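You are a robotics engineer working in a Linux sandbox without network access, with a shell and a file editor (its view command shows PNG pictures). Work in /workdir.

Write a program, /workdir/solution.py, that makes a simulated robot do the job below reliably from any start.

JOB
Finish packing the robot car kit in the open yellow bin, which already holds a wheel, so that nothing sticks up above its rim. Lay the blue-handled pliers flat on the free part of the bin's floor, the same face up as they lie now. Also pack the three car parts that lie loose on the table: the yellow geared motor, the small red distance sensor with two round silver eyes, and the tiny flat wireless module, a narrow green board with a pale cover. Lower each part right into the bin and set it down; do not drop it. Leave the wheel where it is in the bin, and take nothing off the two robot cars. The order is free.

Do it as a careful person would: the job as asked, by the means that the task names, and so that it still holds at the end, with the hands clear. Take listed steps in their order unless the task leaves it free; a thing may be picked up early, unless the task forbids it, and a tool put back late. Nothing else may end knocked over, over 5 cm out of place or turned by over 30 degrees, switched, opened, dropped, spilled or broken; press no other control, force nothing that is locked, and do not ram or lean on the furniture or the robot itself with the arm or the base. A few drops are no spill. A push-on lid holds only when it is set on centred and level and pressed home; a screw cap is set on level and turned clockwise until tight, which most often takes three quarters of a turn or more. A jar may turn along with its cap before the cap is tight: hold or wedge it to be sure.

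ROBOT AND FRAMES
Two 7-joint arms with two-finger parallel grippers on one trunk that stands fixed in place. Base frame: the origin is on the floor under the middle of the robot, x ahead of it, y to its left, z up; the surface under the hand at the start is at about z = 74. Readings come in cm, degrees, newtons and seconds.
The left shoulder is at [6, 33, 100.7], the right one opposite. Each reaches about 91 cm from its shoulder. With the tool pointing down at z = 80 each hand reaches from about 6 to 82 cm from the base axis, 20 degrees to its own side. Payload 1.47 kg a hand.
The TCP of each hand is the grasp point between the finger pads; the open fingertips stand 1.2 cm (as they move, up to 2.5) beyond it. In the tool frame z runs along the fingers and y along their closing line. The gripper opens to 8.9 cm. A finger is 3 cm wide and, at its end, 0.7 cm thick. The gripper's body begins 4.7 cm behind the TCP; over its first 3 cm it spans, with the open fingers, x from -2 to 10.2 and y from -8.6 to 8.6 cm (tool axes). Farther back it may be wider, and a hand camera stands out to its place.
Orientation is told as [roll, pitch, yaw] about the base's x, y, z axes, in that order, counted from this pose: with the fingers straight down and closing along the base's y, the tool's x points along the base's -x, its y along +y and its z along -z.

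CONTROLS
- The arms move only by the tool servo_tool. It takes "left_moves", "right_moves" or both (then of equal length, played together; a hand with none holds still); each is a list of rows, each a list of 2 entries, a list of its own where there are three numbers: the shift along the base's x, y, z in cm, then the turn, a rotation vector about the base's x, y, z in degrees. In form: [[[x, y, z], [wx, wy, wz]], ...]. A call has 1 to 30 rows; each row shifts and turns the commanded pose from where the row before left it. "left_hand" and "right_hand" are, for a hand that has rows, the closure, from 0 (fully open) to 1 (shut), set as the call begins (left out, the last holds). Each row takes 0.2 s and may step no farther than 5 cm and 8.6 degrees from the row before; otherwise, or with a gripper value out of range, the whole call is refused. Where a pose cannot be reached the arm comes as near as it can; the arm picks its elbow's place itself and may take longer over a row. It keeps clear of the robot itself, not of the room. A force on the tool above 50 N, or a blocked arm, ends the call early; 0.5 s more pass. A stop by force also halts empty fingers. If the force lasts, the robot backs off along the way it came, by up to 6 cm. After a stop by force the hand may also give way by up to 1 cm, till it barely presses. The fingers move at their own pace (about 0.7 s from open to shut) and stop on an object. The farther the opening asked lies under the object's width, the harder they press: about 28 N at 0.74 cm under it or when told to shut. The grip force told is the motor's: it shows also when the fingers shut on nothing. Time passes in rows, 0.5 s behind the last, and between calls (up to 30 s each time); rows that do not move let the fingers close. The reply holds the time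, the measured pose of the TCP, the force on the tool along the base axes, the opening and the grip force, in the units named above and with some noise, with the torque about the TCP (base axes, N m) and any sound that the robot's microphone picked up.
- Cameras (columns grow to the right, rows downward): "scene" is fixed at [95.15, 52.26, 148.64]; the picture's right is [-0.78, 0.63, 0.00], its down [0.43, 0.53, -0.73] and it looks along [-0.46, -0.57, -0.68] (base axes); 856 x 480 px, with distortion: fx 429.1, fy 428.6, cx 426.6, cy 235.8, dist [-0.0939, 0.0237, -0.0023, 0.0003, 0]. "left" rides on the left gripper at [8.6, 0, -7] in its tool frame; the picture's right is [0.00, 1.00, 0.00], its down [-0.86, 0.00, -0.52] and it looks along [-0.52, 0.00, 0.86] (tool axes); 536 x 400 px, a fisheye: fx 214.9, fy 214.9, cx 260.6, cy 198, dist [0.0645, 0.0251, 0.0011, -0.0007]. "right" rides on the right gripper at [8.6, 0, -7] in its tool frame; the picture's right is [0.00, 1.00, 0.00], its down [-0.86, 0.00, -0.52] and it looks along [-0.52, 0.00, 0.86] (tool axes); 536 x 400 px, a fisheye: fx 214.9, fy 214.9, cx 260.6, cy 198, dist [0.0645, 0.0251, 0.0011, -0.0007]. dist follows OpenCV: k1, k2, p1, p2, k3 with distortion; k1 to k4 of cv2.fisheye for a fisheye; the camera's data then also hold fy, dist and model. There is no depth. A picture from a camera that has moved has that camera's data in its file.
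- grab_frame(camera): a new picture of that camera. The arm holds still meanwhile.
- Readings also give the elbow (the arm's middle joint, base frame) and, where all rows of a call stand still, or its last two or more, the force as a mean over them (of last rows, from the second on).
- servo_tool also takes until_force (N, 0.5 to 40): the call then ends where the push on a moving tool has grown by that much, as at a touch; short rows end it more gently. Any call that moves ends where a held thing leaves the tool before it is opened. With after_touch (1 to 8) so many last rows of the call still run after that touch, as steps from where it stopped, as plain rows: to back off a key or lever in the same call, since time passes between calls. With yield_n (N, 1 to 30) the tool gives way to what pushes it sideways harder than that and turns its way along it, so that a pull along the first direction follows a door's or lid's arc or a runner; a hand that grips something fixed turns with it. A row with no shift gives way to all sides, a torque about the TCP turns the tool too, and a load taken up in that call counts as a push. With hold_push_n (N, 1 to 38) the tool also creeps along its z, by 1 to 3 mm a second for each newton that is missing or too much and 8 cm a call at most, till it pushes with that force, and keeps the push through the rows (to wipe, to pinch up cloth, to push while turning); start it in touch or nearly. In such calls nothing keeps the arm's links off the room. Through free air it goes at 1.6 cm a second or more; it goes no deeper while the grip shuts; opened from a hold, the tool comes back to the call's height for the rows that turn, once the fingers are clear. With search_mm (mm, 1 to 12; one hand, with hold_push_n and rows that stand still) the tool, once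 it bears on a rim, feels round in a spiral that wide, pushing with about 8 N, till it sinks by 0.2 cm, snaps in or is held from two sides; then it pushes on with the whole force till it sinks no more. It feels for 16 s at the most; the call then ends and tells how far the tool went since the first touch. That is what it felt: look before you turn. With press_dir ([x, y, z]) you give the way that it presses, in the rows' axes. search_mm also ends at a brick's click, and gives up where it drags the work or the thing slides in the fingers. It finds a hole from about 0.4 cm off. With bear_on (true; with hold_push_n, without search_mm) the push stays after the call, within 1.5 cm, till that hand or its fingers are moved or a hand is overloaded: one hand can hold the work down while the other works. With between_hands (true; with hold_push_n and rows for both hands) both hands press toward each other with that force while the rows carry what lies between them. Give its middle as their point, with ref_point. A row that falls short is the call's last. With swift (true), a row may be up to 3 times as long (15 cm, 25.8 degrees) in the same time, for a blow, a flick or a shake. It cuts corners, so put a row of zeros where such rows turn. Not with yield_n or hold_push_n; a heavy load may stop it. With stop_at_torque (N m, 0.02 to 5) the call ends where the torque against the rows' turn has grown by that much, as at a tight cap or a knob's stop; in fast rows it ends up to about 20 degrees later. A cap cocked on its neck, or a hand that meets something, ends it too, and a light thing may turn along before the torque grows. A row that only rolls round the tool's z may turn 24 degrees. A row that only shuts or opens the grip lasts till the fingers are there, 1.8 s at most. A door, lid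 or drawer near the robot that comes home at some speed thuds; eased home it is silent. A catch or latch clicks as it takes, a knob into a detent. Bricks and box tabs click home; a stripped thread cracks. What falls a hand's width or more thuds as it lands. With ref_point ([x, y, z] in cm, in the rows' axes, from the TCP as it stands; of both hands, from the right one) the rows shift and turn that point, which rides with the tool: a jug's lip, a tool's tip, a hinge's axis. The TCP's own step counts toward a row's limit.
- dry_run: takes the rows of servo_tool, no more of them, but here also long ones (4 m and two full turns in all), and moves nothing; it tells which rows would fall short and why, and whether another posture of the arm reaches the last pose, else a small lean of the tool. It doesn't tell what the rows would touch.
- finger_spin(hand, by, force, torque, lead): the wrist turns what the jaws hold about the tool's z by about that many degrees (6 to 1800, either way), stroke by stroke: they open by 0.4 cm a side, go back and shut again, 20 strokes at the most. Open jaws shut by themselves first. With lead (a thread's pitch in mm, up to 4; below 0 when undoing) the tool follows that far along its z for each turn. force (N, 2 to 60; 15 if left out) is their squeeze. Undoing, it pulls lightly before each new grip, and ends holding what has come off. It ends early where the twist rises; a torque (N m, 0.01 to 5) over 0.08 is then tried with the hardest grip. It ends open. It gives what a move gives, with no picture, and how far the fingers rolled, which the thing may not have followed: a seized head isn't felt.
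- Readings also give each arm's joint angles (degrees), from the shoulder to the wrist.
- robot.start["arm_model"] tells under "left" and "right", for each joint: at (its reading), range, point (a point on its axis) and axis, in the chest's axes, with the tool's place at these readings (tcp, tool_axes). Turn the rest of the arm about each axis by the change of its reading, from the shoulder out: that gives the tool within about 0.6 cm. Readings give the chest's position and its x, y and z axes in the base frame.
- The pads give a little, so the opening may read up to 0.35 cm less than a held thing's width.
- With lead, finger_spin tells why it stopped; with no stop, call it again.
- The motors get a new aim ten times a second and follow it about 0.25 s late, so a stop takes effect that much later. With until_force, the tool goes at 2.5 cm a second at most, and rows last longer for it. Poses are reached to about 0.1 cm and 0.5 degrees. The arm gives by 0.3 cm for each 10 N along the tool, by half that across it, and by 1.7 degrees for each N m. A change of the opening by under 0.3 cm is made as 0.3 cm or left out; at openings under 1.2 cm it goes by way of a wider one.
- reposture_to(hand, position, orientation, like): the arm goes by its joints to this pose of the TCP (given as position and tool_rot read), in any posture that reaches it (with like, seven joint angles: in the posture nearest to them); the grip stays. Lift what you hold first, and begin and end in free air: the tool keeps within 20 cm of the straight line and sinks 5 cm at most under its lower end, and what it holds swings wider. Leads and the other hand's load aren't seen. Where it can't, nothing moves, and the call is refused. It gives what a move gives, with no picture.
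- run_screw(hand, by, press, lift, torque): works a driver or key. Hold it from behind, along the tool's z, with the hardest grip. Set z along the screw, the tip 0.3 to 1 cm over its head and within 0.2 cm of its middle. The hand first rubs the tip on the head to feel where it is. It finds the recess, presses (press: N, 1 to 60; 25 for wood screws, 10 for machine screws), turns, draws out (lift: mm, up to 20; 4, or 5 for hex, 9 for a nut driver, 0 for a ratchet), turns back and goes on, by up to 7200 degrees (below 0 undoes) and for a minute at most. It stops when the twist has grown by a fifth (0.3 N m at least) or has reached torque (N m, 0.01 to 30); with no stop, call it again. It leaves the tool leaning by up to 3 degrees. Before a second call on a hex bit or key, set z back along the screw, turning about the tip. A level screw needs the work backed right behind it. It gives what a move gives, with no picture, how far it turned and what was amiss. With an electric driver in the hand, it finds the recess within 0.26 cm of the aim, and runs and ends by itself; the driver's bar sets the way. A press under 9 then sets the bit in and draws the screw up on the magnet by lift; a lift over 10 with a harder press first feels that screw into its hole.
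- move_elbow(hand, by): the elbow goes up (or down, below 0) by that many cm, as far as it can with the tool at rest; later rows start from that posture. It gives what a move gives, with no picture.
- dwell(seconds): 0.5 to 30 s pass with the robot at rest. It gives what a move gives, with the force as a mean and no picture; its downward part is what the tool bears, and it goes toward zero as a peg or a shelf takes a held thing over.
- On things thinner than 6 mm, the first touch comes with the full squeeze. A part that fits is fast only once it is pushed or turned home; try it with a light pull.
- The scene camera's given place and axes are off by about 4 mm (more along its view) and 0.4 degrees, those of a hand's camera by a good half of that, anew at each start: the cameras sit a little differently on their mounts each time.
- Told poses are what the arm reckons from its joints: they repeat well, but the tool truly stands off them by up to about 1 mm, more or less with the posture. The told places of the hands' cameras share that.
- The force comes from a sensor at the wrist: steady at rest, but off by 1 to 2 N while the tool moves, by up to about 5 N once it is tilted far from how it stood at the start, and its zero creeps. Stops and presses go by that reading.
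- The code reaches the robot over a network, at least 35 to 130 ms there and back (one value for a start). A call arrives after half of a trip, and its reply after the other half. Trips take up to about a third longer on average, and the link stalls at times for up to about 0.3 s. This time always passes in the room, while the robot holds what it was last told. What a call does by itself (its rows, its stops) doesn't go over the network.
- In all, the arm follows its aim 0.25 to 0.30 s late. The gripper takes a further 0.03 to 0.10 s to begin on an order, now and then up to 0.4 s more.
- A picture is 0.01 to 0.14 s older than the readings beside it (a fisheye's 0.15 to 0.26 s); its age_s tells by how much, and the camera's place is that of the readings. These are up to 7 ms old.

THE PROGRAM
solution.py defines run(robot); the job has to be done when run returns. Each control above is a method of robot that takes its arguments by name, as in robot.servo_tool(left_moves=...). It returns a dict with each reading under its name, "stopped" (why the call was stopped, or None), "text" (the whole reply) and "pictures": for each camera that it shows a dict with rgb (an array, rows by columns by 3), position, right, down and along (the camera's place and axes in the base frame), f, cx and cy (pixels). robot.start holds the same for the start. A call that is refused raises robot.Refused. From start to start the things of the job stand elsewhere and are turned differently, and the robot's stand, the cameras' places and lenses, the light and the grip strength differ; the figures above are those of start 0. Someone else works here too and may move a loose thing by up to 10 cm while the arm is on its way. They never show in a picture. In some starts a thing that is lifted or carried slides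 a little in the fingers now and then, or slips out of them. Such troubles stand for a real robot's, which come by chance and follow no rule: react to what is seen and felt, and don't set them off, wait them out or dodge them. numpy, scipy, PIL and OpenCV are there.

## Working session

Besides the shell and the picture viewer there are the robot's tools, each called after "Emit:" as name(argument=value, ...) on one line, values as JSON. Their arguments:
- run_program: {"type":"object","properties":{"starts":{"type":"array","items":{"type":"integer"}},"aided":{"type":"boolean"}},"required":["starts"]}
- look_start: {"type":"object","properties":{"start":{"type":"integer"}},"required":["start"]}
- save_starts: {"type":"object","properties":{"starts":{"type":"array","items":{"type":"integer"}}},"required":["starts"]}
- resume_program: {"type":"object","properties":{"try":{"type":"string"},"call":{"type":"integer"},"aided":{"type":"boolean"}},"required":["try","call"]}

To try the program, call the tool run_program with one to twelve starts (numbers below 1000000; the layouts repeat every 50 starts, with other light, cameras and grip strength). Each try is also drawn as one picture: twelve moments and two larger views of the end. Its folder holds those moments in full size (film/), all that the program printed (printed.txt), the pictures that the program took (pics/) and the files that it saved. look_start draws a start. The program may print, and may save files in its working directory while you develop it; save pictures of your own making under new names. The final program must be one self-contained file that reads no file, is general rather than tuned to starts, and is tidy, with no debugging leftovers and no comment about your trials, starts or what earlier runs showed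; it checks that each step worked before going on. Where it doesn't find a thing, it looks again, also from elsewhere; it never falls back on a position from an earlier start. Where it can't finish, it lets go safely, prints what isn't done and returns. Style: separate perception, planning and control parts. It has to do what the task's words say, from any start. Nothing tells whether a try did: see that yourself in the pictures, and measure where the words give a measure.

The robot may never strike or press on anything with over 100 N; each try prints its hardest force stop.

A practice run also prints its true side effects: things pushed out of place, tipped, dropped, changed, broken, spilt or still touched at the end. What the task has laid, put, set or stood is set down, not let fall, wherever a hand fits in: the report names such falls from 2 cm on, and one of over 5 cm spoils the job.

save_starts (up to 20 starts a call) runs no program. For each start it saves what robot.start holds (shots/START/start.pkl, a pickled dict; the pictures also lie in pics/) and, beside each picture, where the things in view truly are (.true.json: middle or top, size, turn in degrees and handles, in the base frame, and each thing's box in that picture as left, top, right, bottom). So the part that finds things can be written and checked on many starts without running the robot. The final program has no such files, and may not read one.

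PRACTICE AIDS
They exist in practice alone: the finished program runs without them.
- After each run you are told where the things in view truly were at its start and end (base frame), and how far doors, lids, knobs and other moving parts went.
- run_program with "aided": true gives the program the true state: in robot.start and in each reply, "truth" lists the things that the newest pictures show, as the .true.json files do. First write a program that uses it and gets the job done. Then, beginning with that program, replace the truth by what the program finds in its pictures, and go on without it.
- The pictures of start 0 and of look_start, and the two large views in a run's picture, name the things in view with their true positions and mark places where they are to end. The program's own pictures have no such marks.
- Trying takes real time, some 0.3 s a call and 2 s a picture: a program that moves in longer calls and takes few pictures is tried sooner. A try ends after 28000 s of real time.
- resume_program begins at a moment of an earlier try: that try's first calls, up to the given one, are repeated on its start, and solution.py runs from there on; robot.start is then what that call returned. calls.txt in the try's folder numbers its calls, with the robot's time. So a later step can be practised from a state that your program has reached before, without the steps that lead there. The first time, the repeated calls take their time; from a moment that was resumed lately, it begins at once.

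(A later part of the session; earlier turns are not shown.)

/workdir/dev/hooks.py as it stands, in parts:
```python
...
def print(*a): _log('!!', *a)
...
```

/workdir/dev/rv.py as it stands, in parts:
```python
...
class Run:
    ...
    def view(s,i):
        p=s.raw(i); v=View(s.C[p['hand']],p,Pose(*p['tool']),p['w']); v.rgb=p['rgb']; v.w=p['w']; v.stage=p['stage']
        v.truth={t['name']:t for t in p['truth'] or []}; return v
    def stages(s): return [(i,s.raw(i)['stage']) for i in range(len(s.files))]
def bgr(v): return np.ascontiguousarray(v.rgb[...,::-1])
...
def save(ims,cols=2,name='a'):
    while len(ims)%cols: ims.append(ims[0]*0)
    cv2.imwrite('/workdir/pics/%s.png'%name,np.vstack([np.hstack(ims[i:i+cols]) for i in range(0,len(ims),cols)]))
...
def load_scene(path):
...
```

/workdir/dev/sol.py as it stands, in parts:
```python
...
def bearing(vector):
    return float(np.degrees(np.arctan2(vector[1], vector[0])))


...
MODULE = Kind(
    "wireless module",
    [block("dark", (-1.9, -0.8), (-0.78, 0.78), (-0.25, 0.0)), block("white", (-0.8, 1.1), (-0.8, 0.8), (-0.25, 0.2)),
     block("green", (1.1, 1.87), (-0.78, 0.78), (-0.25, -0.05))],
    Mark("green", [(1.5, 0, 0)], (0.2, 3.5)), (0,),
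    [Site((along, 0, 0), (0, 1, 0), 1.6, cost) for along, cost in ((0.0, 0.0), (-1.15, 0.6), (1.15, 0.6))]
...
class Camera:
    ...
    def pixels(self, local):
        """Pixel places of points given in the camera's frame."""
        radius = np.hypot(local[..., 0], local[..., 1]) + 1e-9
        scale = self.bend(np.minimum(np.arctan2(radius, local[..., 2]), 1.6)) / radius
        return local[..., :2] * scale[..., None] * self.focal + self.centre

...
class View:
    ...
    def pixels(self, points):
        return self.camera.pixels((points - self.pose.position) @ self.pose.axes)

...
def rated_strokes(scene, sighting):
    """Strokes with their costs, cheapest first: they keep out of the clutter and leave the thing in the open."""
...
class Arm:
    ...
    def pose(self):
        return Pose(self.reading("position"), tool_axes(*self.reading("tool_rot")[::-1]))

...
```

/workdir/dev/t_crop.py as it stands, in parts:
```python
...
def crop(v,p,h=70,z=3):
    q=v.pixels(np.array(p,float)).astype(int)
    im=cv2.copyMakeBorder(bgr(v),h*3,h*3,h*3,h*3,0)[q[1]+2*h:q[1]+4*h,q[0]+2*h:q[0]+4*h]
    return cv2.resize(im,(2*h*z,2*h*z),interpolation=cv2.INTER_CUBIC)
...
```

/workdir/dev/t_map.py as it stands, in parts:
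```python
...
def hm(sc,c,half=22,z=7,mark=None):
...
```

```bash
cd /workdir; cat src/h_control.py
```

```text
# ======================================================================================================
# Control
# ======================================================================================================

class Setback(Exception):
    """A step did not work out and has to be tried afresh."""


class DeadEnd(Setback):
    """A setback that trying again will not mend."""


class Link:
    """The robot and its newest readings."""

    def __init__(self, robot):
        self.robot = robot
        self.readings = robot.start

    def call(self, control, **arguments):
        try:
            self.readings = getattr(self.robot, control)(**arguments)
        except self.robot.Refused as refusal:
            raise Setback(f"{control} was refused: {refusal}") from refusal
        return self.readings["stopped"]


class Arm:
    """One arm with its gripper, its camera and what it holds."""
    STILL = [[0.0, 0.0, 0.0], [0.0, 0.0, 0.0]]

    def __init__(self, link, name):
        self.link, self.name = link, name
        self.kinematics = Kinematics(link.robot.start, name)
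        self.first_picture = (link.robot.start["pictures"][name], self.pose, self.opening)
        self.camera = Camera(*self.first_picture[:2])
        self.side = np.sign(self.kinematics.shoulder[1])
        self.load = None

    def reading(self, key):
        return np.array(self.link.readings[f"{self.name}_{key}"], float)

    @property
    def pose(self):
        return Pose(self.reading("position"), tool_axes(*self.reading("tool_rot")[::-1]))

    @property
    def joints(self):
        return np.radians(self.reading("joint angles"))

    @property
    def opening(self):
        return float(np.clip(self.reading("grip_width"), 0.0, FULL_OPENING))

    @property
    def points(self):
        return self.load.points if self.load else hand_points(round(self.opening, 1))

    def call(self, control, **arguments):
        """Use a control and make sure that the load is still there afterwards."""
        stopped = self.link.call(control, **arguments)
        if self.load and stopped:
            self.link.call("dwell", seconds=0.8)
        if self.load and self.opening < 0.25:
            self.load = None
            raise Setback("it slipped out of the fingers")
        return stopped

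    def servo(self, rows, **options):
        for first in range(0, len(rows), 30):
            stopped = self.call("servo_tool", **{f"{self.name}_moves": rows[first:first + 30]}, **options)
            if stopped:
                return stopped
        return None

    def follow(self, poses, **options):
        """Go through closely spaced poses; tells why the move was cut short, if it was."""
        rows = [[(b.position - a.position).tolist(), Rotation.from_matrix(b.axes @ a.axes.T).as_rotvec(degrees=True).tolist()]
                for a, b in zip([self.pose] + poses, poses)]
        return self.servo(rows, **options)

    def travel(self, poses, **options):
        """Go through closely spaced poses and check that the tool got to the last."""
        stopped = self.follow(poses, **options)
        if not stopped and not alike(self.pose, poses[-1], 0.25, 1.2) and alike(self.pose, poses[-1], 3.0, 15.0):
            stopped = self.follow(blend(self.pose, poses[-1], 1.0), **options)
        if stopped or not alike(self.pose, poses[-1], 0.5, 2.5):
            raise Setback(stopped or "the tool did not get to its pose")

    def move(self, pose, spacing=3.5, **options):
        self.travel(blend(self.pose, pose, spacing), **options)

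    def swing(self, pose):
        """Go to a pose high above the table by the joints, ending with the elbow up."""
        joints = self.kinematics.solve(pose)
        if joints is None:
            raise Setback("a pose is out of reach")
        stopped = self.call("reposture_to", hand=self.name, position=pose.position.tolist(),
                            orientation=tool_angles(pose.axes)[::-1].tolist(), like=np.degrees(joints).tolist())
        if stopped:
            raise Setback(stopped)

    def set_opening(self, opening):
        self.servo([self.STILL] * 2, **{f"{self.name}_hand": float(np.clip(1 - opening / FULL_OPENING, 0, 1))})

    def release(self, play):
        """Open the fingers by a little and return where that leaves the thing."""
        sighting, self.load = self.load.sighting(self.pose), None
        self.set_opening(self.opening + play)
        return sighting

    def feel_down(self, depth, force):
        """Creep down until something is touched; tells whether it was."""
        return self.servo([[[0.0, 0.0, -0.08], [0.0, 0.0, 0.0]]] * int(np.ceil(depth / 0.08)), until_force=force) is not None

    def picture(self):
        self.call("dwell", seconds=0.5)
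        return self.link.robot.grab_frame(camera=self.name)["pictures"][self.name], self.pose, self.opening

    def look(self):
        return View(self.camera, *self.picture())

    def parking(self):
        return Pose(np.array([28.0, 45.0 * self.side, SAFE_Z + 10]), tool_axes(120 * self.side))


class Team:
    """Both arms. One at a time works over the table while the other waits at the side."""

    def __init__(self, robot):
        link = Link(robot)
        self.arms = {name: Arm(link, name) for name in ("left", "right")}
        self.active = None
        self.scene = None

    def rise(self, arm):
        """Take the hand up to where it can swing freely."""
        if lowest(arm.pose, arm.points) < SAFE_Z - 0.6:
            top = self.scene and way_up(arm.kinematics, self.scene.obstacle_field(), arm.pose, arm.points, SAFE_Z)
            arm.move(top or at_height(arm.pose, arm.points, SAFE_Z))

    def park(self, arm):
        if not alike(arm.pose, arm.parking(), 2.0):
            self.rise(arm)
            arm.swing(arm.parking())

    def withdraw(self):
        for arm in self.arms.values():
            try:
                self.park(arm)
            except Setback as setback:
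                print(f"The {arm.name} hand did not get clear: {setback}")

    def bring(self, arm, pose, opening):
        """Bring an empty hand to a pose high above the table."""
        for other in self.arms.values():
            if other is not arm:
                self.park(other)
        self.active = arm
        self.rise(arm)
        if abs(arm.opening - opening) > 0.3:
            arm.set_opening(opening)
        arm.swing(pose)

    def picture_from(self, arm, place, tilts):
        """A picture with the camera high above the table, or None where the arm cannot get there."""
        pose = viewpoint(arm.kinematics, arm.camera.mount, np.r_[place[:2], TABLE_Z], tilts)
        if pose is None:
            return None
        try:
            self.bring(arm, pose, FULL_OPENING)
        except Setback:
            return None
        return arm.picture()

    def low_picture_from(self, arm, place):
        """A slanting picture from low over the table, or None where there is no room for that."""
        poses = low_viewpoint(arm.kinematics, arm.camera.mount, self.scene.obstacle_field(), np.r_[place[:2], TABLE_Z])
        if poses is None:
            return None
        try:
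            self.bring(arm, poses[0], NARROW_OPENING)
            arm.move(poses[1])
        except Setback:
            return None
        return arm.picture()

    def nearest_arm(self, place):
        return min(self.arms.values(), key=lambda arm: np.linalg.norm(place - arm.kinematics.shoulder) - 8 * (arm is self.active))


class Scout:
    """Takes the pictures and keeps the scene up to date."""
    SEEN = 0.48
    SEEN_IN_BIN = 0.42

    def __init__(self, team):
        self.team = team
        self.matchers = {kind: Matcher(kind) for kind in KINDS}
        self.bin_matchers = {kind: BinMatcher(kind) for kind in KINDS}
        self.scene = None

    def sweep(self, arm, shift=0.0):
        """Pictures of this arm's half of the table."""
        for x, y in ((42, 37), (63, 37), (84, 37), (84, 12), (63, 12), (42, 12)):
            picture = self.team.picture_from(arm, [x, (y + shift) * arm.side], (15, 0, 31) if x < 50 else (31, 40))
            if picture is not None:
                yield picture

    def first_views(self, arm):
        """Views of this arm's half of the table, whose pictures also serve to calibrate its camera."""
        pictures = [arm.first_picture, *self.sweep(arm)]
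        arm.camera.calibrate([picture for picture, _, _ in pictures])
        return [View(arm.camera, *picture) for picture in pictures]

    def survey(self):
        """Find the bin and the things, and map the free room."""
        arms = self.team.arms.values()
        views = [view for arm in arms for view in self.first_views(arm)]
        bin_pose = find_bin(views)
        for shift in (-8.0, 8.0):
            if bin_pose is None:
                views = [view for arm in arms for view in self.look_over(arm, shift)]
                bin_pose = find_bin(views)
        if bin_pose is None:
            raise DeadEnd("the bin is not to be seen")
        self.scene = self.team.scene = Scene(bin_pose, find_wheel(views, bin_pose))
        for kind in KINDS:
            self.note(self.sightings(kind, views), kind.sure)
        for view in views:
            self.map(view)

    def sightings(self, kind, views, expected=None, in_shade=False):
        """Where on the table the views may show a thing, best first; in the bin, if it is expected there."""
        in_bin = expected and self.scene.in_bin(expected.position)
        matcher = (self.bin_matchers if in_bin else self.matchers)[kind]

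        def allowed(place):
            if in_bin:
                return self.scene.on_bin_floor(place)
            return not self.scene.in_bin(place) and (not expected or np.linalg.norm(place - expected.position) < 16)

        if expected:
            x, y, yaw = *expected.position[:2], bearing(expected.axes[:, 0])
            return matcher.search(views, allowed, [kind.resting(x, y, yaw, roll, matcher.LEVEL) for roll in kind.rolls])
        return matcher.search(views, allowed, ShadeMatcher().hints(views, allowed) if in_shade and kind is MODULE else [])

    def note(self, sightings, least):
        """Enter the best of the sightings in the scene if it scores high enough; tells whether it did."""
        if not sightings or sightings[0].score < least:
            return False
        self.scene.loose[sightings[0].kind] = sightings[0]
        return True

    def recognise(self, kind, views, expected):
        """Enter a thing if the views show it about where it is expected or, beyond doubt, a little way off."""
        def near(sighting):
            return alike(sighting.pose, expected, 3.0, 181.0)

        found = [sighting for sighting in self.sightings(kind, views, expected) if near(sighting) or sighting.score >= kind.sure]
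        found.sort(key=lambda sighting: -sighting.score - 0.1 * near(sighting) - 0.06 * alike(sighting.pose, expected))
        return self.note(found, self.SEEN)

    def map(self, view):
        in_sight = [sighting for kind, sighting in self.scene.loose.items() if self.matchers[kind].scores(view, [sighting.pose])[0][0] > 0.4]
        self.scene.clutter.carve(view, in_sight, self.scene.bin_pose)

    def look_over(self, arm, shift=0.0):
        return (View(arm.camera, *picture) for picture in self.sweep(arm, shift))

    def look_into_bin(self):
        """Views from above the bin, one at a time."""
        for offset in ((0, -4), (0, 4), (0, -11), (6, -2)):
            picture = self.team.picture_from(self.team.active, self.scene.bin_pose.apply([*offset, 0]), (31, 15, 0))
            if picture is not None:
                yield View(self.team.active.camera, *picture)

    def look_around(self, place):
        """Views from above and about a place, one at a time."""
        arm = self.team.nearest_arm(place)
        axes = turn(bearing(place - arm.kinematics.shoulder))
        for offset in ((0, 0), (6, 9), (6, -9), (-10, 8), (-10, -8), (12, 0)):
            picture = self.team.picture_from(arm, place + axes @ [*offset, 0], (31, 45, 15, 0))
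            if picture is not None:
                view = View(arm.camera, *picture)
                self.map(view)
                yield view

    def look_low(self, places):
        """Views from low over those of the places where there is room, one at a time."""
        for place in places:
            arm = self.team.nearest_arm(place)
            picture = self.team.low_picture_from(arm, place)
            if picture is not None:
                view = View(arm.camera, *picture)
                self.map(view)
                yield view

    def look_closely(self, place):
        """Low views of a place from the sides that face the robot."""
        axes = turn(bearing(place - self.team.nearest_arm(place).kinematics.shoulder))
        return self.look_low(place + axes @ [*offset, 0] for offset in ((-15, 0), (-11, 8), (-11, -8), (-9, 0), (-5, 5), (-5, -5)))

    def look_under(self):
        """Low views of the edges of the tall clutter, which may hide something."""
        places = lattice(steps(40, -40, 10), steps(50, 80, 10), [TABLE_Z])[:, [1, 0, 2]]
        return self.look_low(places[self.scene.clutter.distances(self.scene.bin_pose)(places + [14, 0, 8]) < 1.0])

    def locate(self, kind):
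        """Look for a thing until sure of it: where it was last, all over the table, under the clutter's edges,
        and at last closely at each of the likeliest places."""
        last = self.scene.loose.get(kind)
        if last and last.score:
            return
        views = list(itertools.islice(self.look_around(last.pose.position), 3)) if last else []
        if views and self.recognise(kind, views, last.pose):
            return
        for arm in sorted(self.team.arms.values(), key=lambda arm: arm is not self.team.active):
            views += self.look_over(arm)
            if self.note(self.sightings(kind, views), kind.sure):
                return
        views += self.look_under()
        likely = []
        for sighting in self.sightings(kind, views, in_shade=True):
            if self.note([sighting], kind.sure):
                return
            if len(likely) < 3 and all(np.linalg.norm(sighting.pose.position - place) > 5 for place in likely):
                likely.append(sighting.pose.position)
        for place in likely:
            views += itertools.islice(self.look_closely(place), 4)
        if not self.note(self.sightings(kind, views, in_shade=True), 0.95 * kind.sure):
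            raise DeadEnd("it is not to be seen")

    def measure_load(self, arm):
        """Correct the place of the held thing in the fingers from a picture over the table."""
        found = self.matchers[arm.load.kind].refine([arm.look()], arm.load.sighting(arm.pose).pose)
        if found.score > self.SEEN:
            arm.load = replace(arm.load, held=arm.pose.inverse() @ found.pose)

    def measure_over_bin(self, arm):
        """Measure the bin afresh from just above it, and the held thing too if it has clearly slid."""
        view, carried = arm.look(), arm.load.sighting(arm.pose)
        bin_pose = refit_bin(view, self.scene.bin_pose, carried)
        if bin_pose is None:
            raise Setback("the bin is not where it was")
        self.scene.bin_pose = bin_pose
        found = self.bin_matchers[carried.kind].refine([view], carried.pose)
        if found.score > 0.65 and not alike(found.pose, carried.pose, 0.9, 25.0):
            arm.load = replace(arm.load, held=arm.pose.inverse() @ found.pose)

    def see_in_bin(self, kind, views):
        """Enter where in the bin the views show a thing; tells whether they do."""
        scene = self.scene
        found = self.sightings(kind, views, scene.bin_pose @ scene.packed[kind] if kind in scene.packed else scene.bin_pose)
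        if not found or found[0].score < self.SEEN_IN_BIN:
            return False
        scene.packed[kind] = scene.bin_pose.inverse() @ found[0].pose
        return True

    def confirm(self, kind):
        """Look into the bin for a thing that has left the hand, and note what has to be taken up again."""
        scene, views = self.scene, []
        scene.loose.pop(kind, None)
        for view in self.look_into_bin():
            views.append(view)
            if self.see_in_bin(kind, views):
                for other in [other for other in scene.packed if other is not kind]:
                    self.see_in_bin(other, views)
                if kind is PLIERS and not scene.lies_clear(kind):
                    scene.loose[kind] = Sighting(kind, scene.bin_pose @ scene.packed[kind], 1.0)
                return
        if kind in scene.packed:
            if self.note(self.sightings(kind, list(self.look_over(self.team.active))), kind.sure):
                del scene.packed[kind]
            else:
                print(f"{kind.name}: it was set down in the bin, but is not to be seen there")


class Packer:
    """Handles one thing at a time: picks it up, carries it and sets it down."""
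    TRIES = 6

    def __init__(self, team, scout):
        self.team, self.scout, self.scene = team, scout, scout.scene
        self.shunned = {kind: [] for kind in KINDS}

    @property
    def chains(self):
        return {name: arm.kinematics for name, arm in self.team.arms.items()}

    def plan(self, kind):
        """Plan a pick, looking at the thing's surroundings from more sides while they seem tight; None if they are."""
        self.scout.locate(kind)
        place = self.scene.loose[kind].pose.position
        from_above, from_low = self.scout.look_around(place), self.scout.look_closely(place)
        for views, bearable in ((from_above, 1.2), (from_above, 1.2), (from_low, 4.0), (from_low, 4.0), ((), np.inf)):
            plan = plan_pick(self.scene, self.scene.loose[kind], self.chains, self.team.active.name, self.shunned[kind])
            if plan is not None and plan.strain + (plan.target is None) * REGRASP_COST <= bearable:
                return plan
            list(itertools.islice(views, 3))
        return None

    def close_in(self, arm, plan):
        """Bring the hand to the stand-off and return the thing's pose as seen from there."""
        grasp, kind = plan.grasp, plan.grasp.kind
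        expected = self.scene.loose[kind].pose
        self.team.bring(arm, plan.entry, grasp.opening)
        arm.move(grasp.approach(expected)[0])
        view = arm.look()
        self.scene.guess(kind, expected)
        if not self.scout.recognise(kind, [view], expected) or not alike(self.scene.loose[kind].pose, expected, 1.5, 15.0):
            raise Setback("it does not lie as it did")
        self.scout.map(view)
        thing = self.scene.loose[kind].pose
        if grasp_room(grasp, thing, self.scene.obstacle_field(kind)) < 0.1:
            raise Setback("the hand has no room there")
        return thing

    def pinch(self, arm, grasp, thing):
        """Go down until the fingertips touch the surface, then close on the thing and lift it a little."""
        approach, tool = grasp.approach(thing), grasp.tool_pose(thing)
        try:
            arm.move(approach[0])
            arm.move(approach[-1], 0.5, until_force=5.0)
            touched = arm.feel_down(LAST_DESCENT + 1.0, 2.5)
            if not touched or arm.pose.position[2] > tool.position[2] + 0.3:
                raise Setback("the fingertips did not meet the surface where it should be")
            growth = (tip_reach(grasp.site.width) - tip_reach(grasp.opening)) * -tool.axes[2, 2]
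            arm.servo([[[0.0, 0.0, 0.1 + max(growth, 0.0)], [0.0, 0.0, 0.0]]])
            arm.set_opening(0.0)
            if abs(arm.opening - grasp.site.width) > 0.55:
                raise Setback(f"the fingers closed to {arm.opening:.1f} cm")
        except Setback:
            self.scene.guess(grasp.kind, thing)
            arm.set_opening(max(grasp.opening, arm.opening + RELEASE_PLAY))
            arm.travel(through([arm.pose, arm.pose.shifted(UP * LAST_DESCENT), approach[0]], 1.0))
            raise
        load = grasp.load(thing)
        held = arm.pose.inverse() @ tool @ load.held
        arm.load = replace(load, held=held.shifted([0, -held.apply(grasp.site.point)[1], 0]), width=arm.opening)
        del self.scene.loose[grasp.kind]
        self.scene.packed.pop(grasp.kind, None)
        raised = arm.pose.shifted(UP * 0.4)
        arm.travel(through([arm.pose, raised, lift_off(self.scene.obstacle_field(), arm.load, raised)], 1.0))

    def carry(self, arm, goal):
        poses = plan_carry(self.scene, arm.kinematics, arm.load, arm.pose, arm.joints, goal)
        if poses is not None:
            arm.travel(poses)
            return
        top = way_up(arm.kinematics, self.scene.obstacle_field(), goal, arm.points, SAFE_Z)
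        if top is None:
            raise Setback("there is no clear way to carry it")
        self.team.rise(arm)
        arm.swing(top)
        arm.travel(through([arm.pose, arm.load.cradled(top), top, goal]) if arm.load.site.free_side else blend(arm.pose, goal, 3.0))

    def lower(self, arm, pose, depth):
        """Lower the load until it bears on something. If that is not near the pose, take it up again."""
        start = arm.pose
        touched = (arm.follow(blend(start, pose.shifted(UP * 1.2), 0.5), until_force=5.0)
                   or arm.feel_down(1.2 + depth, 3.0))
        if touched and arm.pose.position[2] < pose.position[2] + 1.3:
            return True
        arm.move(start, 2.0)
        return False

    def stow(self, arm, plan):
        """Carry the load into the bin, set it down and take the hand out."""
        self.carry(arm, over_bin(self.scene.bin_pose @ plan.target, arm.points))
        shunned = []
        for _ in range(3):
            self.scout.measure_over_bin(arm)
            target = plan_set_down(self.scene, arm.kinematics, arm.load, arm.pose, plan.level, shunned)
            if target is None:
                break
            pose = self.scene.bin_pose @ target
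            if not alike(arm.pose, over_bin(pose, arm.points), 3.0, 20.0):
                self.carry(arm, over_bin(pose, arm.points))
            arm.move(over_bin(pose, arm.points))
            if self.lower(arm, pose, plan.level + 0.8):
                sighting = arm.release(RELEASE_PLAY)
                self.scene.packed[sighting.kind] = self.scene.bin_pose.inverse() @ sighting.pose
                arm.move(over_bin(arm.pose, arm.points), 1.0)
                return
            shunned.append(target)
        raise Setback("it could not be set down in the bin")

    def put_on_table(self, arm, tool, next_grasp=None):
        """Set the load down at an open place near the given tool pose, where it can be taken anew."""
        pose = open_place(self.scene, arm.kinematics, arm.load, tool, next_grasp)
        if pose is None:
            raise Setback("there is no open place for it")
        self.carry(arm, pose.shifted(UP * 4.0))
        if not self.lower(arm, pose, 1.2):
            raise Setback("it did not come to rest on the table")
        sighting = arm.release(2.0)
        self.scene.guess(sighting.kind, sighting.pose)
        arm.move(arm.pose.shifted(UP * 0.5 - arm.pose.axes[:, 2] * STAND_OFF), 2.0)

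    def let_go(self, arm, tool):
        """Get rid of the load without letting it fall: on the open table, turned as it lay or as it is held now,
        else on whatever is below."""
        turned = turn(tool_angles(arm.pose.axes)[0] - tool_angles(tool.axes)[0]) @ tool.axes
        for near in (tool, Pose(arm.pose.position, turned)):
            if arm.load:
                with contextlib.suppress(Setback):
                    self.put_on_table(arm, near)
        if arm.load:
            start = arm.pose
            arm.follow(blend(start, at_height(start, arm.points, TABLE_Z - 1.0), 0.3), until_force=3.0)
            arm.release(RELEASE_PLAY)
            arm.move(start, 2.0)

    def rake(self, arm, stroke):
        """Make a stroke with the held pliers. They give a little in the fingers as their jaws come to rest on the table."""
        self.carry(arm, stroke.tool_poses(arm.load)[0].shifted(UP * 2.5))
        self.scout.measure_load(arm)
        tools = stroke.tool_poses(arm.load)
        arm.move(tools[0].shifted(UP * 1.5))
        arm.follow(blend(arm.pose, tools[0].shifted(-0.6 * UP), 0.15), until_force=4.0)
        lift = UP * (arm.pose.position[2] + 0.12 - tools[0].position[2])
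        self.scene.guess(stroke.thing.kind, stroke.track[-1])
        arm.travel(through([arm.pose] + [tool.shifted(lift) for tool in tools], 0.4), until_force=6.0)
        arm.move(arm.pose.shifted(UP * 2.0))

    def handle(self, plan, use):
        """Pick a thing up and use it. If it is still in the fingers afterwards, it goes back on the table."""
        arm, kind = self.team.arms[plan.hand], plan.grasp.kind
        before = self.scene.loose[kind]
        try:
            self.pinch(arm, plan.grasp, self.close_in(arm, plan))
            use(arm)
        except Setback as setback:
            print(f"{kind.name}: {setback}")
            if alike(self.scene.loose.get(kind, before).pose, before.pose, 1.5, 15.0):
                self.shunned[kind].append(plan.grasp)
        if arm.load:
            self.let_go(arm, plan.grasp.tool_pose(before.pose))
        if kind in self.scene.packed or kind not in self.scene.loose:
            self.scout.confirm(kind)

    def take(self, plan):
        """One go at a thing, which ends in the bin or at a better place on the table."""
        self.handle(plan, lambda arm: plan.target and self.stow(arm, plan))

    def pack_neighbours(self, kind):
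        """Pack the parts that lie near a thing, as far as the hand has room at them."""
        place = self.scene.loose[kind].pose.position
        for other, sighting in list(self.scene.loose.items()):
            if other not in (kind, PLIERS) and np.linalg.norm(sighting.pose.position - place) < 25:
                plan = self.plan(other)
                if plan is not None:
                    self.take(plan)

    def lay_ready(self, grasp, course):
        """Lay the pliers along a course at a place where the hand has room for a grasp."""
        plan = self.plan(PLIERS)
        if plan is not None:
            pliers = Pose(self.scene.loose[PLIERS].pose.position, turn(course))
            self.handle(plan, lambda arm: self.put_on_table(arm, pliers @ arm.load.held.inverse(), grasp))

    def make_room(self, kind):
        """A plan to pick a thing up. While the hand has no room at it, it is raked out with the pliers."""
        for _ in range(self.TRIES):
            plan = self.plan(kind)
            if plan is not None:
                return plan
            if kind is PLIERS or PLIERS in self.scene.packed:
                break
            self.pack_neighbours(kind)
            self.scout.locate(PLIERS)
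            pick, stroke = plan_rake(self.scene, self.scene.loose[kind], self.chains, self.shunned[PLIERS])
            if pick is None:
                break
            if pick.entry is None:
                self.lay_ready(pick.grasp, stroke.course)
            else:
                self.handle(pick, functools.partial(self.rake, stroke=stroke))
        raise DeadEnd("there is no room for the hand at it")

    def pack(self, kind):
        self.take(self.make_room(kind))
        return self.scene.done(kind)

    def persist(self, step, kind):
        """Repeat a step until it tells that it is done, or the thing is packed."""
        for _ in range(self.TRIES):
            try:
                if self.scene.done(kind) or step(kind):
                    return
            except Setback as setback:
                print(f"{kind.name}: {setback}")
                if isinstance(setback, DeadEnd):
                    return

    def pack_all(self):
        """The pliers may be needed as a rake, so the parts that go in after them are checked for room first."""
        for kind in KINDS[KINDS.index(PLIERS) + 1:]:
            self.persist(self.make_room, kind)
        for kind in KINDS:
            self.persist(self.pack, kind)


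def run(robot):
    team = Team(robot)
    scout = Scout(team)
    try:
        scout.survey()
        Packer(team, scout).pack_all()
    except Setback as setback:
        print(f"Stopped: {setback}")
    team.withdraw()
    left = [kind.name for kind in KINDS if not (scout.scene and scout.scene.done(kind))]
    print("Not done: " + ", ".join(left) if left else "Everything is packed.")
```

```bash
cd /workdir/dev; cat t_rake.py; cat t_map.py; cat t_crop.py; ls ../runs/037_start37/ | head -3; ls ../runs/037_start37/pics | wc -l; ls ../runs/037_start37/v* | wc -l
```

```text
from rv import *
from t_map import hm
import os
K=load_scene('017_start1/scene146.gz')[1]; ims=[]
def get(n,last,poses=None):
    f='/tmp/sc_%s.pkl'%n
    if not os.path.exists(f):
        R=Run(n); last=last or [i for i,s in R.stages() if s=='close_in' and i>19][0]
        sc,R=rebuild(n,last,KINDS,poses); sc.clutter.cached=None
        pickle.dump((sc.bin_pose,sc.wheel,np.packbits(sc.clutter.solid),sc.clutter.table,{k.name:v.pose for k,v in sc.loose.items()}),open(f,'wb'))
    b,w,s,t,l=pickle.load(open(f,'rb')); sc=Scene(b,w); c=sc.clutter; c.solid=np.unpackbits(s)[:c.solid.size].reshape(c.solid.shape).astype(bool); c.table=t
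    sc.loose={KN[k]:Sighting(KN[k],p,1) for k,p in l.items()}; return sc
CASES=(('024_start1',None,None),('024_start51',None,None),('024_start15',None,None),('024_start65',None,None),('030_start115',None,None),('029_start101',None,None),('020_start7',24,{MODULE:MODULE.resting(75.8,18.4,-4,0)}))
if __name__=='__main__':
  for n,last,poses in CASES:
    sc=get(n,last,poses); m=sc.loose[MODULE]; t=time.time()
    RS=rated_strokes(sc,m); print(n,m.pose.position,len(RS),'%.1fs'%(time.time()-t),[(round(float(c),1),s.course,s.side,s.length,s.swing) for c,s in RS[:4]])
    t=time.time(); r=plan_rake(sc,m,K,[]); mark=None
    if r[0]:
        p,s=r; g=p.grasp; ld=g.load(sc.loose[PLIERS].pose); ob=sc.obstacle_field(MODULE,PLIERS)
        print('   ',p.hand,g.site.point,g.flip,g.tilt,'tipdir %.1f'%ld.held.axes[0,0],'|',s.course,s.side,s.length,s.swing,s.run_up,s.run_out,'intr %.0f'%intrusion(ob,s.pliers_poses(),PLIERS.points()),'end',s.track[-1].position,'room %.1f'%headroom(ob)(s.track[-1].position),'hand %.1f'%clearance(ob,s.tool_poses(ld),hand_points(1.4)),'%.1fs'%(time.time()-t))
        T=s.tool_poses(ld); mark=np.vstack([T[k].apply(ld.points) for k in (0,s.run_up,s.run_up+s.length)])
        sc.loose[MODULE]=Sighting(MODULE,s.track[-1],1); pp=plan_pick(sc,sc.loose[MODULE],K,'left',[]); print('    then',pp and (round(pp.strain,1),pp.grasp.tilt,pp.target is None))
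    ims+=hm(sc,m.pose.position-[8,4,0],20,mark=mark)[:1]
  save(ims,4)
from rv import *
def hm(sc,c,half=22,z=7,mark=None):
    cl=sc.clutter; ob=cl.obstacles(sc.bin_pose)
    i0,j0=np.round((c[:2]-cl.LOW[:2])/cl.CELL).astype(int); n=int(half/cl.CELL)
    sub=np.pad(ob,((n,n),(n,n),(0,0)))[i0:i0+2*n,j0:j0+2*n]
    ims=[]
    for lo,hi in((0,2),(3,6),(7,11),(12,22)):
        k=sub[:,:,int(lo*2):int(hi*2)].mean(2)
        im=np.where(k>0,150-150*k,255).astype(np.uint8)[::-1,::-1]
        im=cv2.cvtColor(cv2.resize(im,(300,300),interpolation=cv2.INTER_NEAREST),cv2.COLOR_GRAY2BGR)
        s=300/(2*half)
        for kind,sg in sc.loose.items():
            for p in sg.pose.apply(kind.points(.4)):
                cv2.circle(im,(int(150-(p[1]-c[1])*s),int(150-(p[0]-c[0])*s)),0,(0,160,0),-1)
        cv2.circle(im,(150,150),2,(255,0,255),-1)
        if mark is not None:
            for p in mark:
                if lo<=p[2]-74<hi: cv2.circle(im,(int(150-(p[1]-c[1])*s),int(150-(p[0]-c[0])*s)),0,(0,0,255),-1)
        cv2.putText(im,'z %d-%d'%(lo,hi),(3,14),0,.5,(255,0,0),1); cv2.rectangle(im,(0,0),(299,299),(255,0,0)); ims.append(im)
    return ims
if __name__=='__main__':
    ims=[]
    for f,c in(('017_start1/scene146.gz',[79.6,14.2]),('017_start15/scene123.gz',[81.4,11.9]),('017_start7/scene136.gz',[75.8,18.4])):
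        ims+=hm(load_scene(f)[0],np.array(c))
    save(ims,4)
from rv import *
def crop(v,p,h=70,z=3):
    q=v.pixels(np.array(p,float)).astype(int)
    im=cv2.copyMakeBorder(bgr(v),h*3,h*3,h*3,h*3,0)[q[1]+2*h:q[1]+4*h,q[0]+2*h:q[0]+4*h]
    return cv2.resize(im,(2*h*z,2*h*z),interpolation=cv2.INTER_CUBIC)
if __name__=='__main__':
    ims=[]
    R=Run('021_start51')
    for i in (20,23,26): ims.append(crop(R.view(i),[79.6,14.2,78]))
    R=Run('021_start65'); I=[i for i,s in R.stages() if s=='plan']
    for i in (I[0],I[2],I[3]): ims.append(crop(R.view(i),[81.4,11.9,78]))
    save(ims,3)
calls.txt
film
film.png
110
52
```

```bash
cd /workdir; cat src/f_space.py; cat src/bb_things.py
```

```text
class Field:
    """Distances to the nearest obstacle on a grid; outside the grid the nearest cell counts."""

    def __init__(self, origin, cell, values):
        self.origin, self.cell, self.values = np.asarray(origin, float), cell, values.astype(np.float32)

    def __call__(self, points):
        places = ((points - self.origin) / self.cell).reshape(-1, 3).T
        return ndimage.map_coordinates(self.values, places, order=1, mode="nearest").reshape(points.shape[:-1])


class Clutter:
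    """The room that other things may take up: all that no camera has looked through onto the bare table."""
    CELL = 0.5
    LOW = np.array([10.25, -62.25, TABLE_Z + 0.25])
    HIGH = np.array([115.25, 62.25, TABLE_Z + 31.25])
    TALLEST = 21.0
    OVERHANG = 14.0

    def __init__(self):
        self.axes = [steps(low, high, self.CELL) for low, high in zip(self.LOW, self.HIGH)]
        self.solid = np.ones([len(axis) for axis in self.axes], bool)
        self.solid[:, :, self.axes[2] > TABLE_Z + self.TALLEST] = False
        self.table = np.zeros(self.solid.shape[:2], bool)
        self.cached = None

    def carve(self, view, sightings, bin_pose):
        """Clear what a view shows to be empty. The bin and the things to pack are kept apart, as models.

        The line of sight to a thing is cleared only at its own level, as thin wires may cross it higher up.
        """
        empty = view.bare.astype(np.uint8)
        yellow = cv2.dilate((likeness("yellow", view.colour) > 0.4).astype(np.uint8), np.ones((9, 9), np.uint8))
        cells = np.argwhere(self.solid)
        points = (self.LOW + cells * self.CELL).astype(np.float32)
        offsets = points - view.pose.position
        ranges = np.linalg.norm(offsets, axis=1)
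        near = (ranges < 60) & (offsets[:, 2] < -0.3 * ranges)
        cells, points, offsets, ranges = cells[near], points[near], offsets[near], ranges[near]
        if not len(cells):
            return
        pixels = view.pixels(points)
        needed = np.maximum(0.2 * view.camera.focal[0] / ranges, 1.0)

        def inside(mask):
            return sample(cv2.distanceTransform(mask * view.visible, cv2.DIST_L2, 3), pixels) > needed

        free = inside(empty)
        for sighting in sightings:
            top = sighting.pose.apply(sighting.kind.points(20.0))[:, 2].max()
            free |= (points[:, 2] < top + self.CELL) & inside(empty | view.patch(sighting, 7))
        self.table[tuple(cells[free & (cells[:, 2] == 0), :2].T)] = True
        rim_level = points + offsets * ((TABLE_Z + RIM_HEIGHT / 2 - points[:, 2]) / offsets[:, 2])[:, None]
        towards_bin = (np.abs(bin_pose.inverse().apply(rim_level)[:, :2]) < [14, 18]).all(1)
        free |= towards_bin & (points[:, 2] > TABLE_Z + RIM_HEIGHT) & inside(empty | yellow)
        self.solid[tuple(cells[free].T)] = False
        self.cached = None

    def obstacles(self, bin_pose):
        """Solid cells that hang together with something standing on the table."""
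        columns = lattice(self.axes[0], self.axes[1], [TABLE_Z])
        local = np.abs(bin_pose.inverse().apply(columns)[:, :2]).reshape(self.table.shape + (2,))
        under_bin = (local < [10.5, 14.7]).all(2)
        top = np.zeros(self.table.shape, np.uint8)
        cv2.fillConvexPoly(top, cv2.convexHull(np.argwhere(self.table)[:, ::-1].astype(np.int32)), 1)
        standing = self.solid[:, :, 0] & (cv2.erode(top, np.ones((13, 13), np.uint8)) > 0) & ~under_bin
        apart = ndimage.distance_transform_edt(~standing) * self.CELL
        overhang = np.minimum(self.OVERHANG, 2.0 + 3.0 * (self.axes[2] - TABLE_Z))
        solid = self.solid & (apart[..., None] < overhang) & ~under_bin[..., None]
        roots = solid & (self.axes[2] < TABLE_Z + self.CELL)
        return ndimage.binary_dilation(roots, np.ones((3, 3, 3)), int(self.TALLEST / self.CELL), solid)

    def distances(self, bin_pose):
        if self.cached is None:
            self.cached = Field(self.LOW, self.CELL, ndimage.distance_transform_edt(~self.obstacles(bin_pose)) * self.CELL)
        return self.cached


@dataclass
class Scene:
    """All that is known of the table. The wheel and the packed things are kept in the bin's frame."""
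    bin_pose: Pose
    wheel: np.ndarray
    clutter: Clutter = field(default_factory=Clutter)
    loose: dict = field(default_factory=dict)
    packed: dict = field(default_factory=dict)

    def guess(self, kind, pose):
        """Note where a thing should lie; it has to be looked for before it is taken."""
        self.loose[kind] = Sighting(kind, pose, 0.0)

    def in_bin(self, point):
        return bool((np.abs(self.bin_pose.inverse().apply(point)[:2]) < [7.3, 11.5]).all())

    def on_bin_floor(self, point):
        return self.in_bin(point) and np.linalg.norm(self.bin_pose.inverse().apply(point)[:2] - self.wheel) > WHEEL_RADIUS - 0.5

    def lies_clear(self, kind):
        """Whether a packed thing lies beside the wheel and the others rather than on them."""
        fixed, packed = self.prisms(self.packed[kind].apply(kind.points()), kind)
        return min(apart.min() for apart, _ in fixed[-1:] + packed) > -0.55

    def done(self, kind):
        return kind in self.packed and kind not in self.loose

    def prisms(self, places, *without):
        """For the bin's walls and wheel, and for what is packed: level distances from places in its frame, and heights."""
        def prism(part):
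            corners = part.pose.apply(lattice(*np.c_[-part.half, part.half]))
            axes = turn(bearing(part.pose.axes[:, 0]))
            half = np.abs((corners - part.pose.position) @ axes).max(0)
            return Block(part.colour, Pose(part.pose.position, axes), np.r_[half[:2], 1e3]).distance(places), corners[:, 2].max()

        wheel = (np.linalg.norm(places[..., :2] - self.wheel, axis=-1) - WHEEL_RADIUS, WHEEL_HEIGHT)
        packed = [prism(replace(part, pose=pose @ part.pose))
                  for kind, pose in self.packed.items() if kind not in without for part in kind.blocks]
        return [prism(wall) for wall in BIN_WALLS] + [wheel], packed

    def obstacle_field(self, *without):
        """Distances from the clutter, the bin and the things other than the given ones."""
        clutter = self.clutter
        values = clutter.distances(self.bin_pose).values.copy()
        places = lattice(clutter.axes[0], clutter.axes[1], [TABLE_Z]).reshape(values.shape[:2] + (3,))
        near = np.linalg.norm(places - self.bin_pose.position, axis=-1) < 30
        fixed, packed = self.prisms(self.bin_pose.inverse().apply(places[near]), *without)
        values[near] = np.minimum(values[near], prism_distances(fixed + packed, clutter.axes[2] - TABLE_Z))
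        for kind, sighting in self.loose.items():
            if kind not in without:
                near = np.linalg.norm(places - sighting.pose.position, axis=-1) < 18
                points = places[near][:, None] + np.outer(clutter.axes[2] - TABLE_Z, UP)
                values[near] = np.minimum(values[near], kind.distance(sighting.pose.inverse().apply(points)))
        return Field(clutter.LOW, clutter.CELL, values)


def prism_distances(prisms, heights):
    """Distances from upright prisms, for each of their places and each of the heights."""
    result = np.float32(100.0)
    for apart, top in prisms:
        above = (heights - top).astype(np.float32)
        apart = apart[..., None].astype(np.float32)
        distance = np.hypot(np.maximum(apart, 0), np.maximum(above, 0)) + np.minimum(np.maximum(apart, above), 0)
        result = np.minimum(result, distance)
    return result


@dataclass
class Block:
    colour: str
    pose: Pose
    half: np.ndarray

    def distance(self, points):
        """Signed distance of points from the block."""
        beyond = np.abs(self.pose.inverse().apply(points)) - self.half
        return np.linalg.norm(np.maximum(beyond, 0), axis=-1) + np.minimum(beyond.max(-1), 0)


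def block(colour, x, y, z):
    spans = np.array([x, y, z], float)
    return Block(colour, Pose(spans.mean(1), np.eye(3)), np.ptp(spans, axis=1) / 2)


def bar(colour, a, b, width, height):
    """A block lying along the level line from a to b."""
    a, b = np.array(a, float), np.array(b, float)
    return Block(colour, Pose(np.r_[(a + b) / 2, 0.0], turn(bearing(b - a))),
                 np.array([np.linalg.norm(b - a), width, height]) / 2)


@dataclass
class Site:
    """A place to pinch a thing, in its own frame: the line to close along and the width met there.

    On one handle of the pliers, `free_side` points to the other handle. That side has to ride higher,
    or the hinge swings open.
    """
    point: tuple
    across: tuple
    width: float
    cost: float = 0.0
    free_side: tuple = None


@dataclass
class Mark:
    """A patch of colour that gives a thing away: where its middle may lie on the thing, and the range of its area."""
    colour: str
    points: list
    area: tuple


@dataclass(eq=False)
class Kind:
    """A thing to pack: coloured blocks about its middle, with x along its length.

    A match that scores `sure` or more is beyond doubt. The slot is the place in the bin that leaves room for
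    the others, with x counted toward the wheel's side; for the pliers it is how far their front half may reach that way.
    """
    name: str
    blocks: list
    mark: Mark
    rolls: tuple
    sites: list
    grain: float
    sure: float
    slot: tuple

    @functools.lru_cache(maxsize=None)
    def points(self, spacing=0.6):
        return np.vstack([part.pose.apply(box_surface(*np.c_[-part.half, part.half], spacing)) for part in self.blocks])

    def distance(self, points):
        return np.min([part.distance(points) for part in self.blocks], axis=0)

    def resting(self, x, y, yaw, roll, floor=TABLE_Z):
        """Its pose when it lies on a level surface, rolled about its length."""
        axes = turn(yaw, 0, roll)
        return Pose(np.array([x, y, floor - (self.points(20.0) @ axes[2]).min()]), axes)


PLIERS = Kind(
    "pliers",
    [part for side in (1, -1) for part in (
        bar("blue", (-8.5, 2.0 * side), (-2.6, 2.0 * side), 1.25, 1.3),
        bar("blue", (-2.6, 2.0 * side), (1.5, 1.4 * side), 1.3, 1.3),
        bar("metal", (1.5, 1.35 * side), (3.8, 0.5 * side), 0.8, 0.9))]
    + [block("metal", (3.5, 6.2), (-1.15, 1.15), (-0.8, 0.5)), block("metal", (6.2, 8.6), (-0.65, 0.65), (-0.4, 0.4))],
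    Mark("blue", [(-3.5, 1.9, 0), (-3.5, -1.9, 0), (-3.5, 0, 0)], (4.0, 45.0)), (0,),
    [Site((along, 1.92 * side, 0), (0.1 * side, 1, 0), 1.44, cost, (0, -side, 0))
     for side in (1, -1) for along, cost in ((-2.0, 0.0), (-3.2, 0.4))], 0.25, 0.77, (-1.0, 0.0))
MOTOR = Kind(
    "geared motor",
    [block("yellow", (-0.4, 3.15), (-0.92, 0.92), (-1.1, 1.1)), block("yellow", (-1.55, -0.4), (-0.9, 0.9), (-0.9, 0.9)),
     block("pale", (-2.6, -1.55), (-0.75, 0.75), (-0.9, 0.9)), block("dark", (-3.1, -2.6), (-0.75, 0.75), (-0.85, 0.85))],
    Mark("yellow", [(0.8, 0, 0)], (4.0, 22.0)), (0,),
    [Site((along, 0, 0), (0, 1, 0), 1.83, cost) for along, cost in ((0.5, 0.0), (1.8, 0.5), (-0.6, 0.6))]
    + [Site((0, 0, 0), (1, 0, 0), 6.35, 1.5)], 0.15, 0.58, (3.3, -0.3))
SENSOR = Kind(
    "distance sensor",
    [block("red", (-2.25, 2.25), (0.45, 0.65), (-1.05, 1.05))]
    + [block("metal", (middle - 0.72, middle + 0.72), (-0.8, 0.45), (-0.7, 0.7)) for middle in (-1.0, 1.0)],
    Mark("red", [(0, 0.55, 0)], (0.3, 14.0)), (17, 90, -90),
    [Site((0, 0, 0), (0, 1, 0), 1.6), Site((0, 0, 0), (0, 0, 1), 2.1), Site((0, 0.2, 0), (1, 0, 0), 4.5, 0.5)], 0.12, 0.74, (3.8, -4.2))
MODULE = Kind(
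    "wireless module",
    [block("dark", (-1.9, -0.8), (-0.78, 0.78), (-0.25, 0.0)), block("white", (-0.8, 1.1), (-0.8, 0.8), (-0.25, 0.2)),
     block("green", (1.1, 1.87), (-0.78, 0.78), (-0.25, -0.05))],
    Mark("green", [(1.5, 0, 0)], (0.2, 3.5)), (0,),
    [Site((along, 0, 0), (0, 1, 0), 1.6, cost) for along, cost in ((0.0, 0.0), (-1.15, 0.6), (1.15, 0.6))]
    + [Site((0, 0, 0), (1, 0, 0), 3.8, 0.8)], 0.12, 0.59, (3.8, -8.2))
KINDS = (MODULE, PLIERS, MOTOR, SENSOR)

# The bin, in a frame on the table under its middle; its low front faces -y.
RIM_HEIGHT = 12.3
FLOOR_HEIGHT = 0.4
BIN_FACES = {"side": (1, 0, 0, 7.8), "back": (0, 1, 0, 12.2), "front": (0, -1, 0, 12.2), "top": (0, 0, 1, 0), "foot": (0, 0, -1, 0)}
HALF_OUTLINE = [
    ((7.47, -11.74, 12.3), (7.47, 11.65, 12.3), "side", "top"), ((0, 11.65, 12.3), (7.47, 11.65, 12.3), "back", "top"),
    ((7.11, -11.01, 0), (7.11, 11.14, 0), "side", "foot"), ((0, 11.14, 0), (7.11, 11.14, 0), "back", "foot"),
    ((0, -11.01, 0), (7.11, -11.01, 0), "front", "foot"), ((7.11, 11.14, 0), (7.47, 11.65, 12.3), "side", "back"),
    ((7.11, -11.01, 0), (7.47, -11.74, 12.3), "side", "front"), ((0, -11.75, 6.36), (6.5, -11.75, 6.36), "front", "top"),
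    ((6.5, -11.75, 6.36), (6.5, -11.74, 12.3), "front", "top")]
BIN_EDGES = np.array([np.multiply(edge[:2], [side, 1, 1]) for side in (1, -1) for edge in HALF_OUTLINE])
BIN_EDGE_FACES = np.array([[np.multiply(BIN_FACES[face], [side, 1, 1, 1]) for face in edge[2:]]
                           for side in (1, -1) for edge in HALF_OUTLINE])
BIN_WALLS = [block("yellow", *spans) for spans in (
    ((6.85, 7.5), (-11.7, 11.7), (-1, 12.5)), ((-7.5, -6.85), (-11.7, 11.7), (-1, 12.5)),
    ((-7, 7), (11.0, 11.7), (-1, 12.5)), ((-7, 7), (9.3, 11.1), (9.5, 11.3)), ((-7, 7), (-11.7, -10.9), (-1, 6.8)),
    ((6.3, 7.2), (-11.7, -11.0), (-1, 12.5)), ((-7.2, -6.3), (-11.7, -11.0), (-1, 12.5)))]
WHEEL_RADIUS = 3.3
WHEEL_HEIGHT = 2.9
```

```bash
cd /workdir/dev; cat > t37.py <<'E'
from rv import *
from t_map import hm
from t_crop import crop
sc,K,tools,joints,loads=load_scene('037_start37/scene144.gz')
m=sc.loose[MODULE]; print(m.pose.position, bearing(m.pose.axes[:,0]), sc.bin_pose.position, {k.name:v.pose.position for k,v in sc.loose.items()})
R=Run('037_start37'); S=R.stages(); print(S)
ims=[]
for i,s in S:
    if 12<=i<39:
        v=R.view(i); d=np.linalg.norm(v.pose.position-m.pose.position)
        q=v.pixels(m.pose.position[None])[0]
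        if 0<q[0]<536 and 0<q[1]<400 and d<36:
            im=crop(v,m.pose.position,50,3); cv2.putText(im,'%d %s'%(i,v.pose.position.round()),(3,14),0,.5,(255,0,255),1); ims.append(im)
print(len(ims))
save(ims[-8:]+hm(sc,m.pose.position,22),4)
t=time.time(); RS=rated_strokes(sc,m); print(len(RS),time.time()-t,[(round(float(c),1),s.course,s.side,s.length,s.swing) for c,s in RS[:8]])
E
python t37.py
```

```text
[84.96  3.72 74.25] 9.888980085926649 [30.92 -5.04 74.  ] {'pliers': array([56.75,  9.75, 74.8 ]), 'geared motor': array([ 45.81, -22.19,  75.1 ]), 'distance sensor': array([ 64.79, -23.22,  74.9 ]), 'wireless module': array([84.96,  3.72, 74.25])}
[(0, 'survey'), (1, 'survey'), (2, 'survey'), (3, 'survey'), (4, 'survey'), (5, 'survey'), (6, 'survey'), (7, 'survey'), (8, 'survey'), (9, 'survey'), (10, 'survey'), (11, 'survey'), (12, 'search'), (13, 'search'), (14, 'search'), (15, 'search'), (16, 'search'), (17, 'search'), (18, 'search'), (19, 'search'), (20, 'search'), (21, 'search'), (22, 'search'), (23, 'search'), (24, 'search'), (25, 'search'), (26, 'search'), (27, 'search'), (28, 'search'), (29, 'search'), (30, 'search'), (31, 'search'), (32, 'plan'), (33, 'plan'), (34, 'plan'), (35, 'plan'), (36, 'plan'), (37, 'plan'), (38, 'plan'), (39, 'close_in'), (40, 'stow'), (41, 'confirm'), (42, 'close_in'), (43, 'search'), (44, 'search'), (45, 'search'), (46, 'close_in'), (47, 'stow'), (48, 'confirm'), (49, 'close_in'), (50, 'stow'), (51, 'confirm')]
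8
0 1.55185866355896 []
```

View /workdir/pics/a.png

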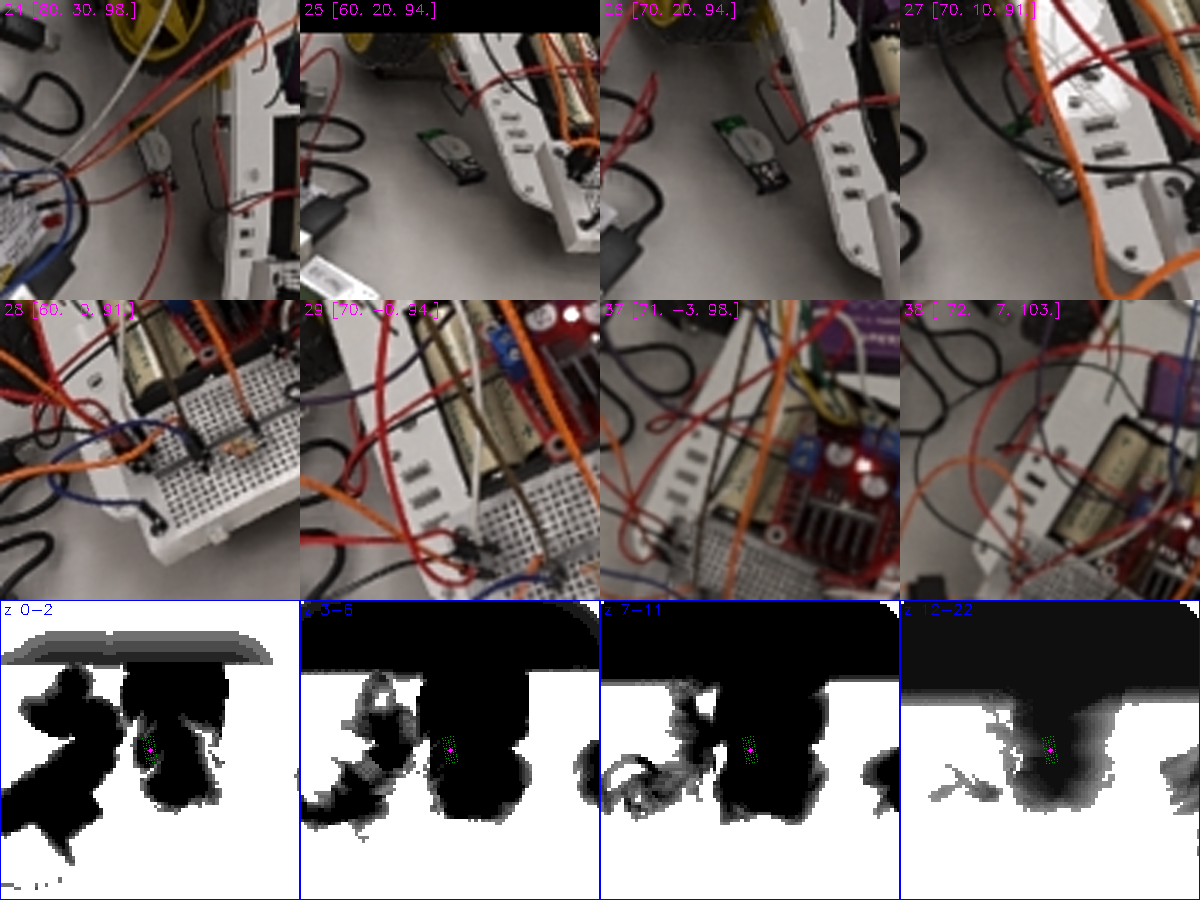

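```bash
cd /workdir/dev; cat > t37b.py <<'E'
from rv import *
from t_crop import crop
sc,K,tools,joints,loads=load_scene('037_start37/scene144.gz')
m=sc.loose[MODULE]
R=Run('037_start37')
ims=[]
def grid(v,im,z=2):
    for x in range(70,95,5):
        for y in range(-5,20,5):
            q=(v.pixels(np.array([[x,y,74.]]))[0]*z).astype(int)
            cv2.circle(im,tuple(q),2,(255,0,255),-1); cv2.putText(im,'%d,%d'%(x,y),tuple(q+[3,-3]),0,.35,(0,255,255),1)
for i in (25,26,24,27):
    v=R.view(i); im=cv2.resize(bgr(v),None,fx=3,fy=3,interpolation=cv2.INTER_CUBIC); grid(v,im,3)
    q=(v.pixels(m.pose.position[None])[0]*3).astype(int)
    im=cv2.copyMakeBorder(im,400,400,400,400,0)[q[1]+400-200:q[1]+400+280,q[0]+400-320:q[0]+400+280]
    ims.append(im)
save(ims,2)
E
python t37b.py
```

```text
(no output)
```

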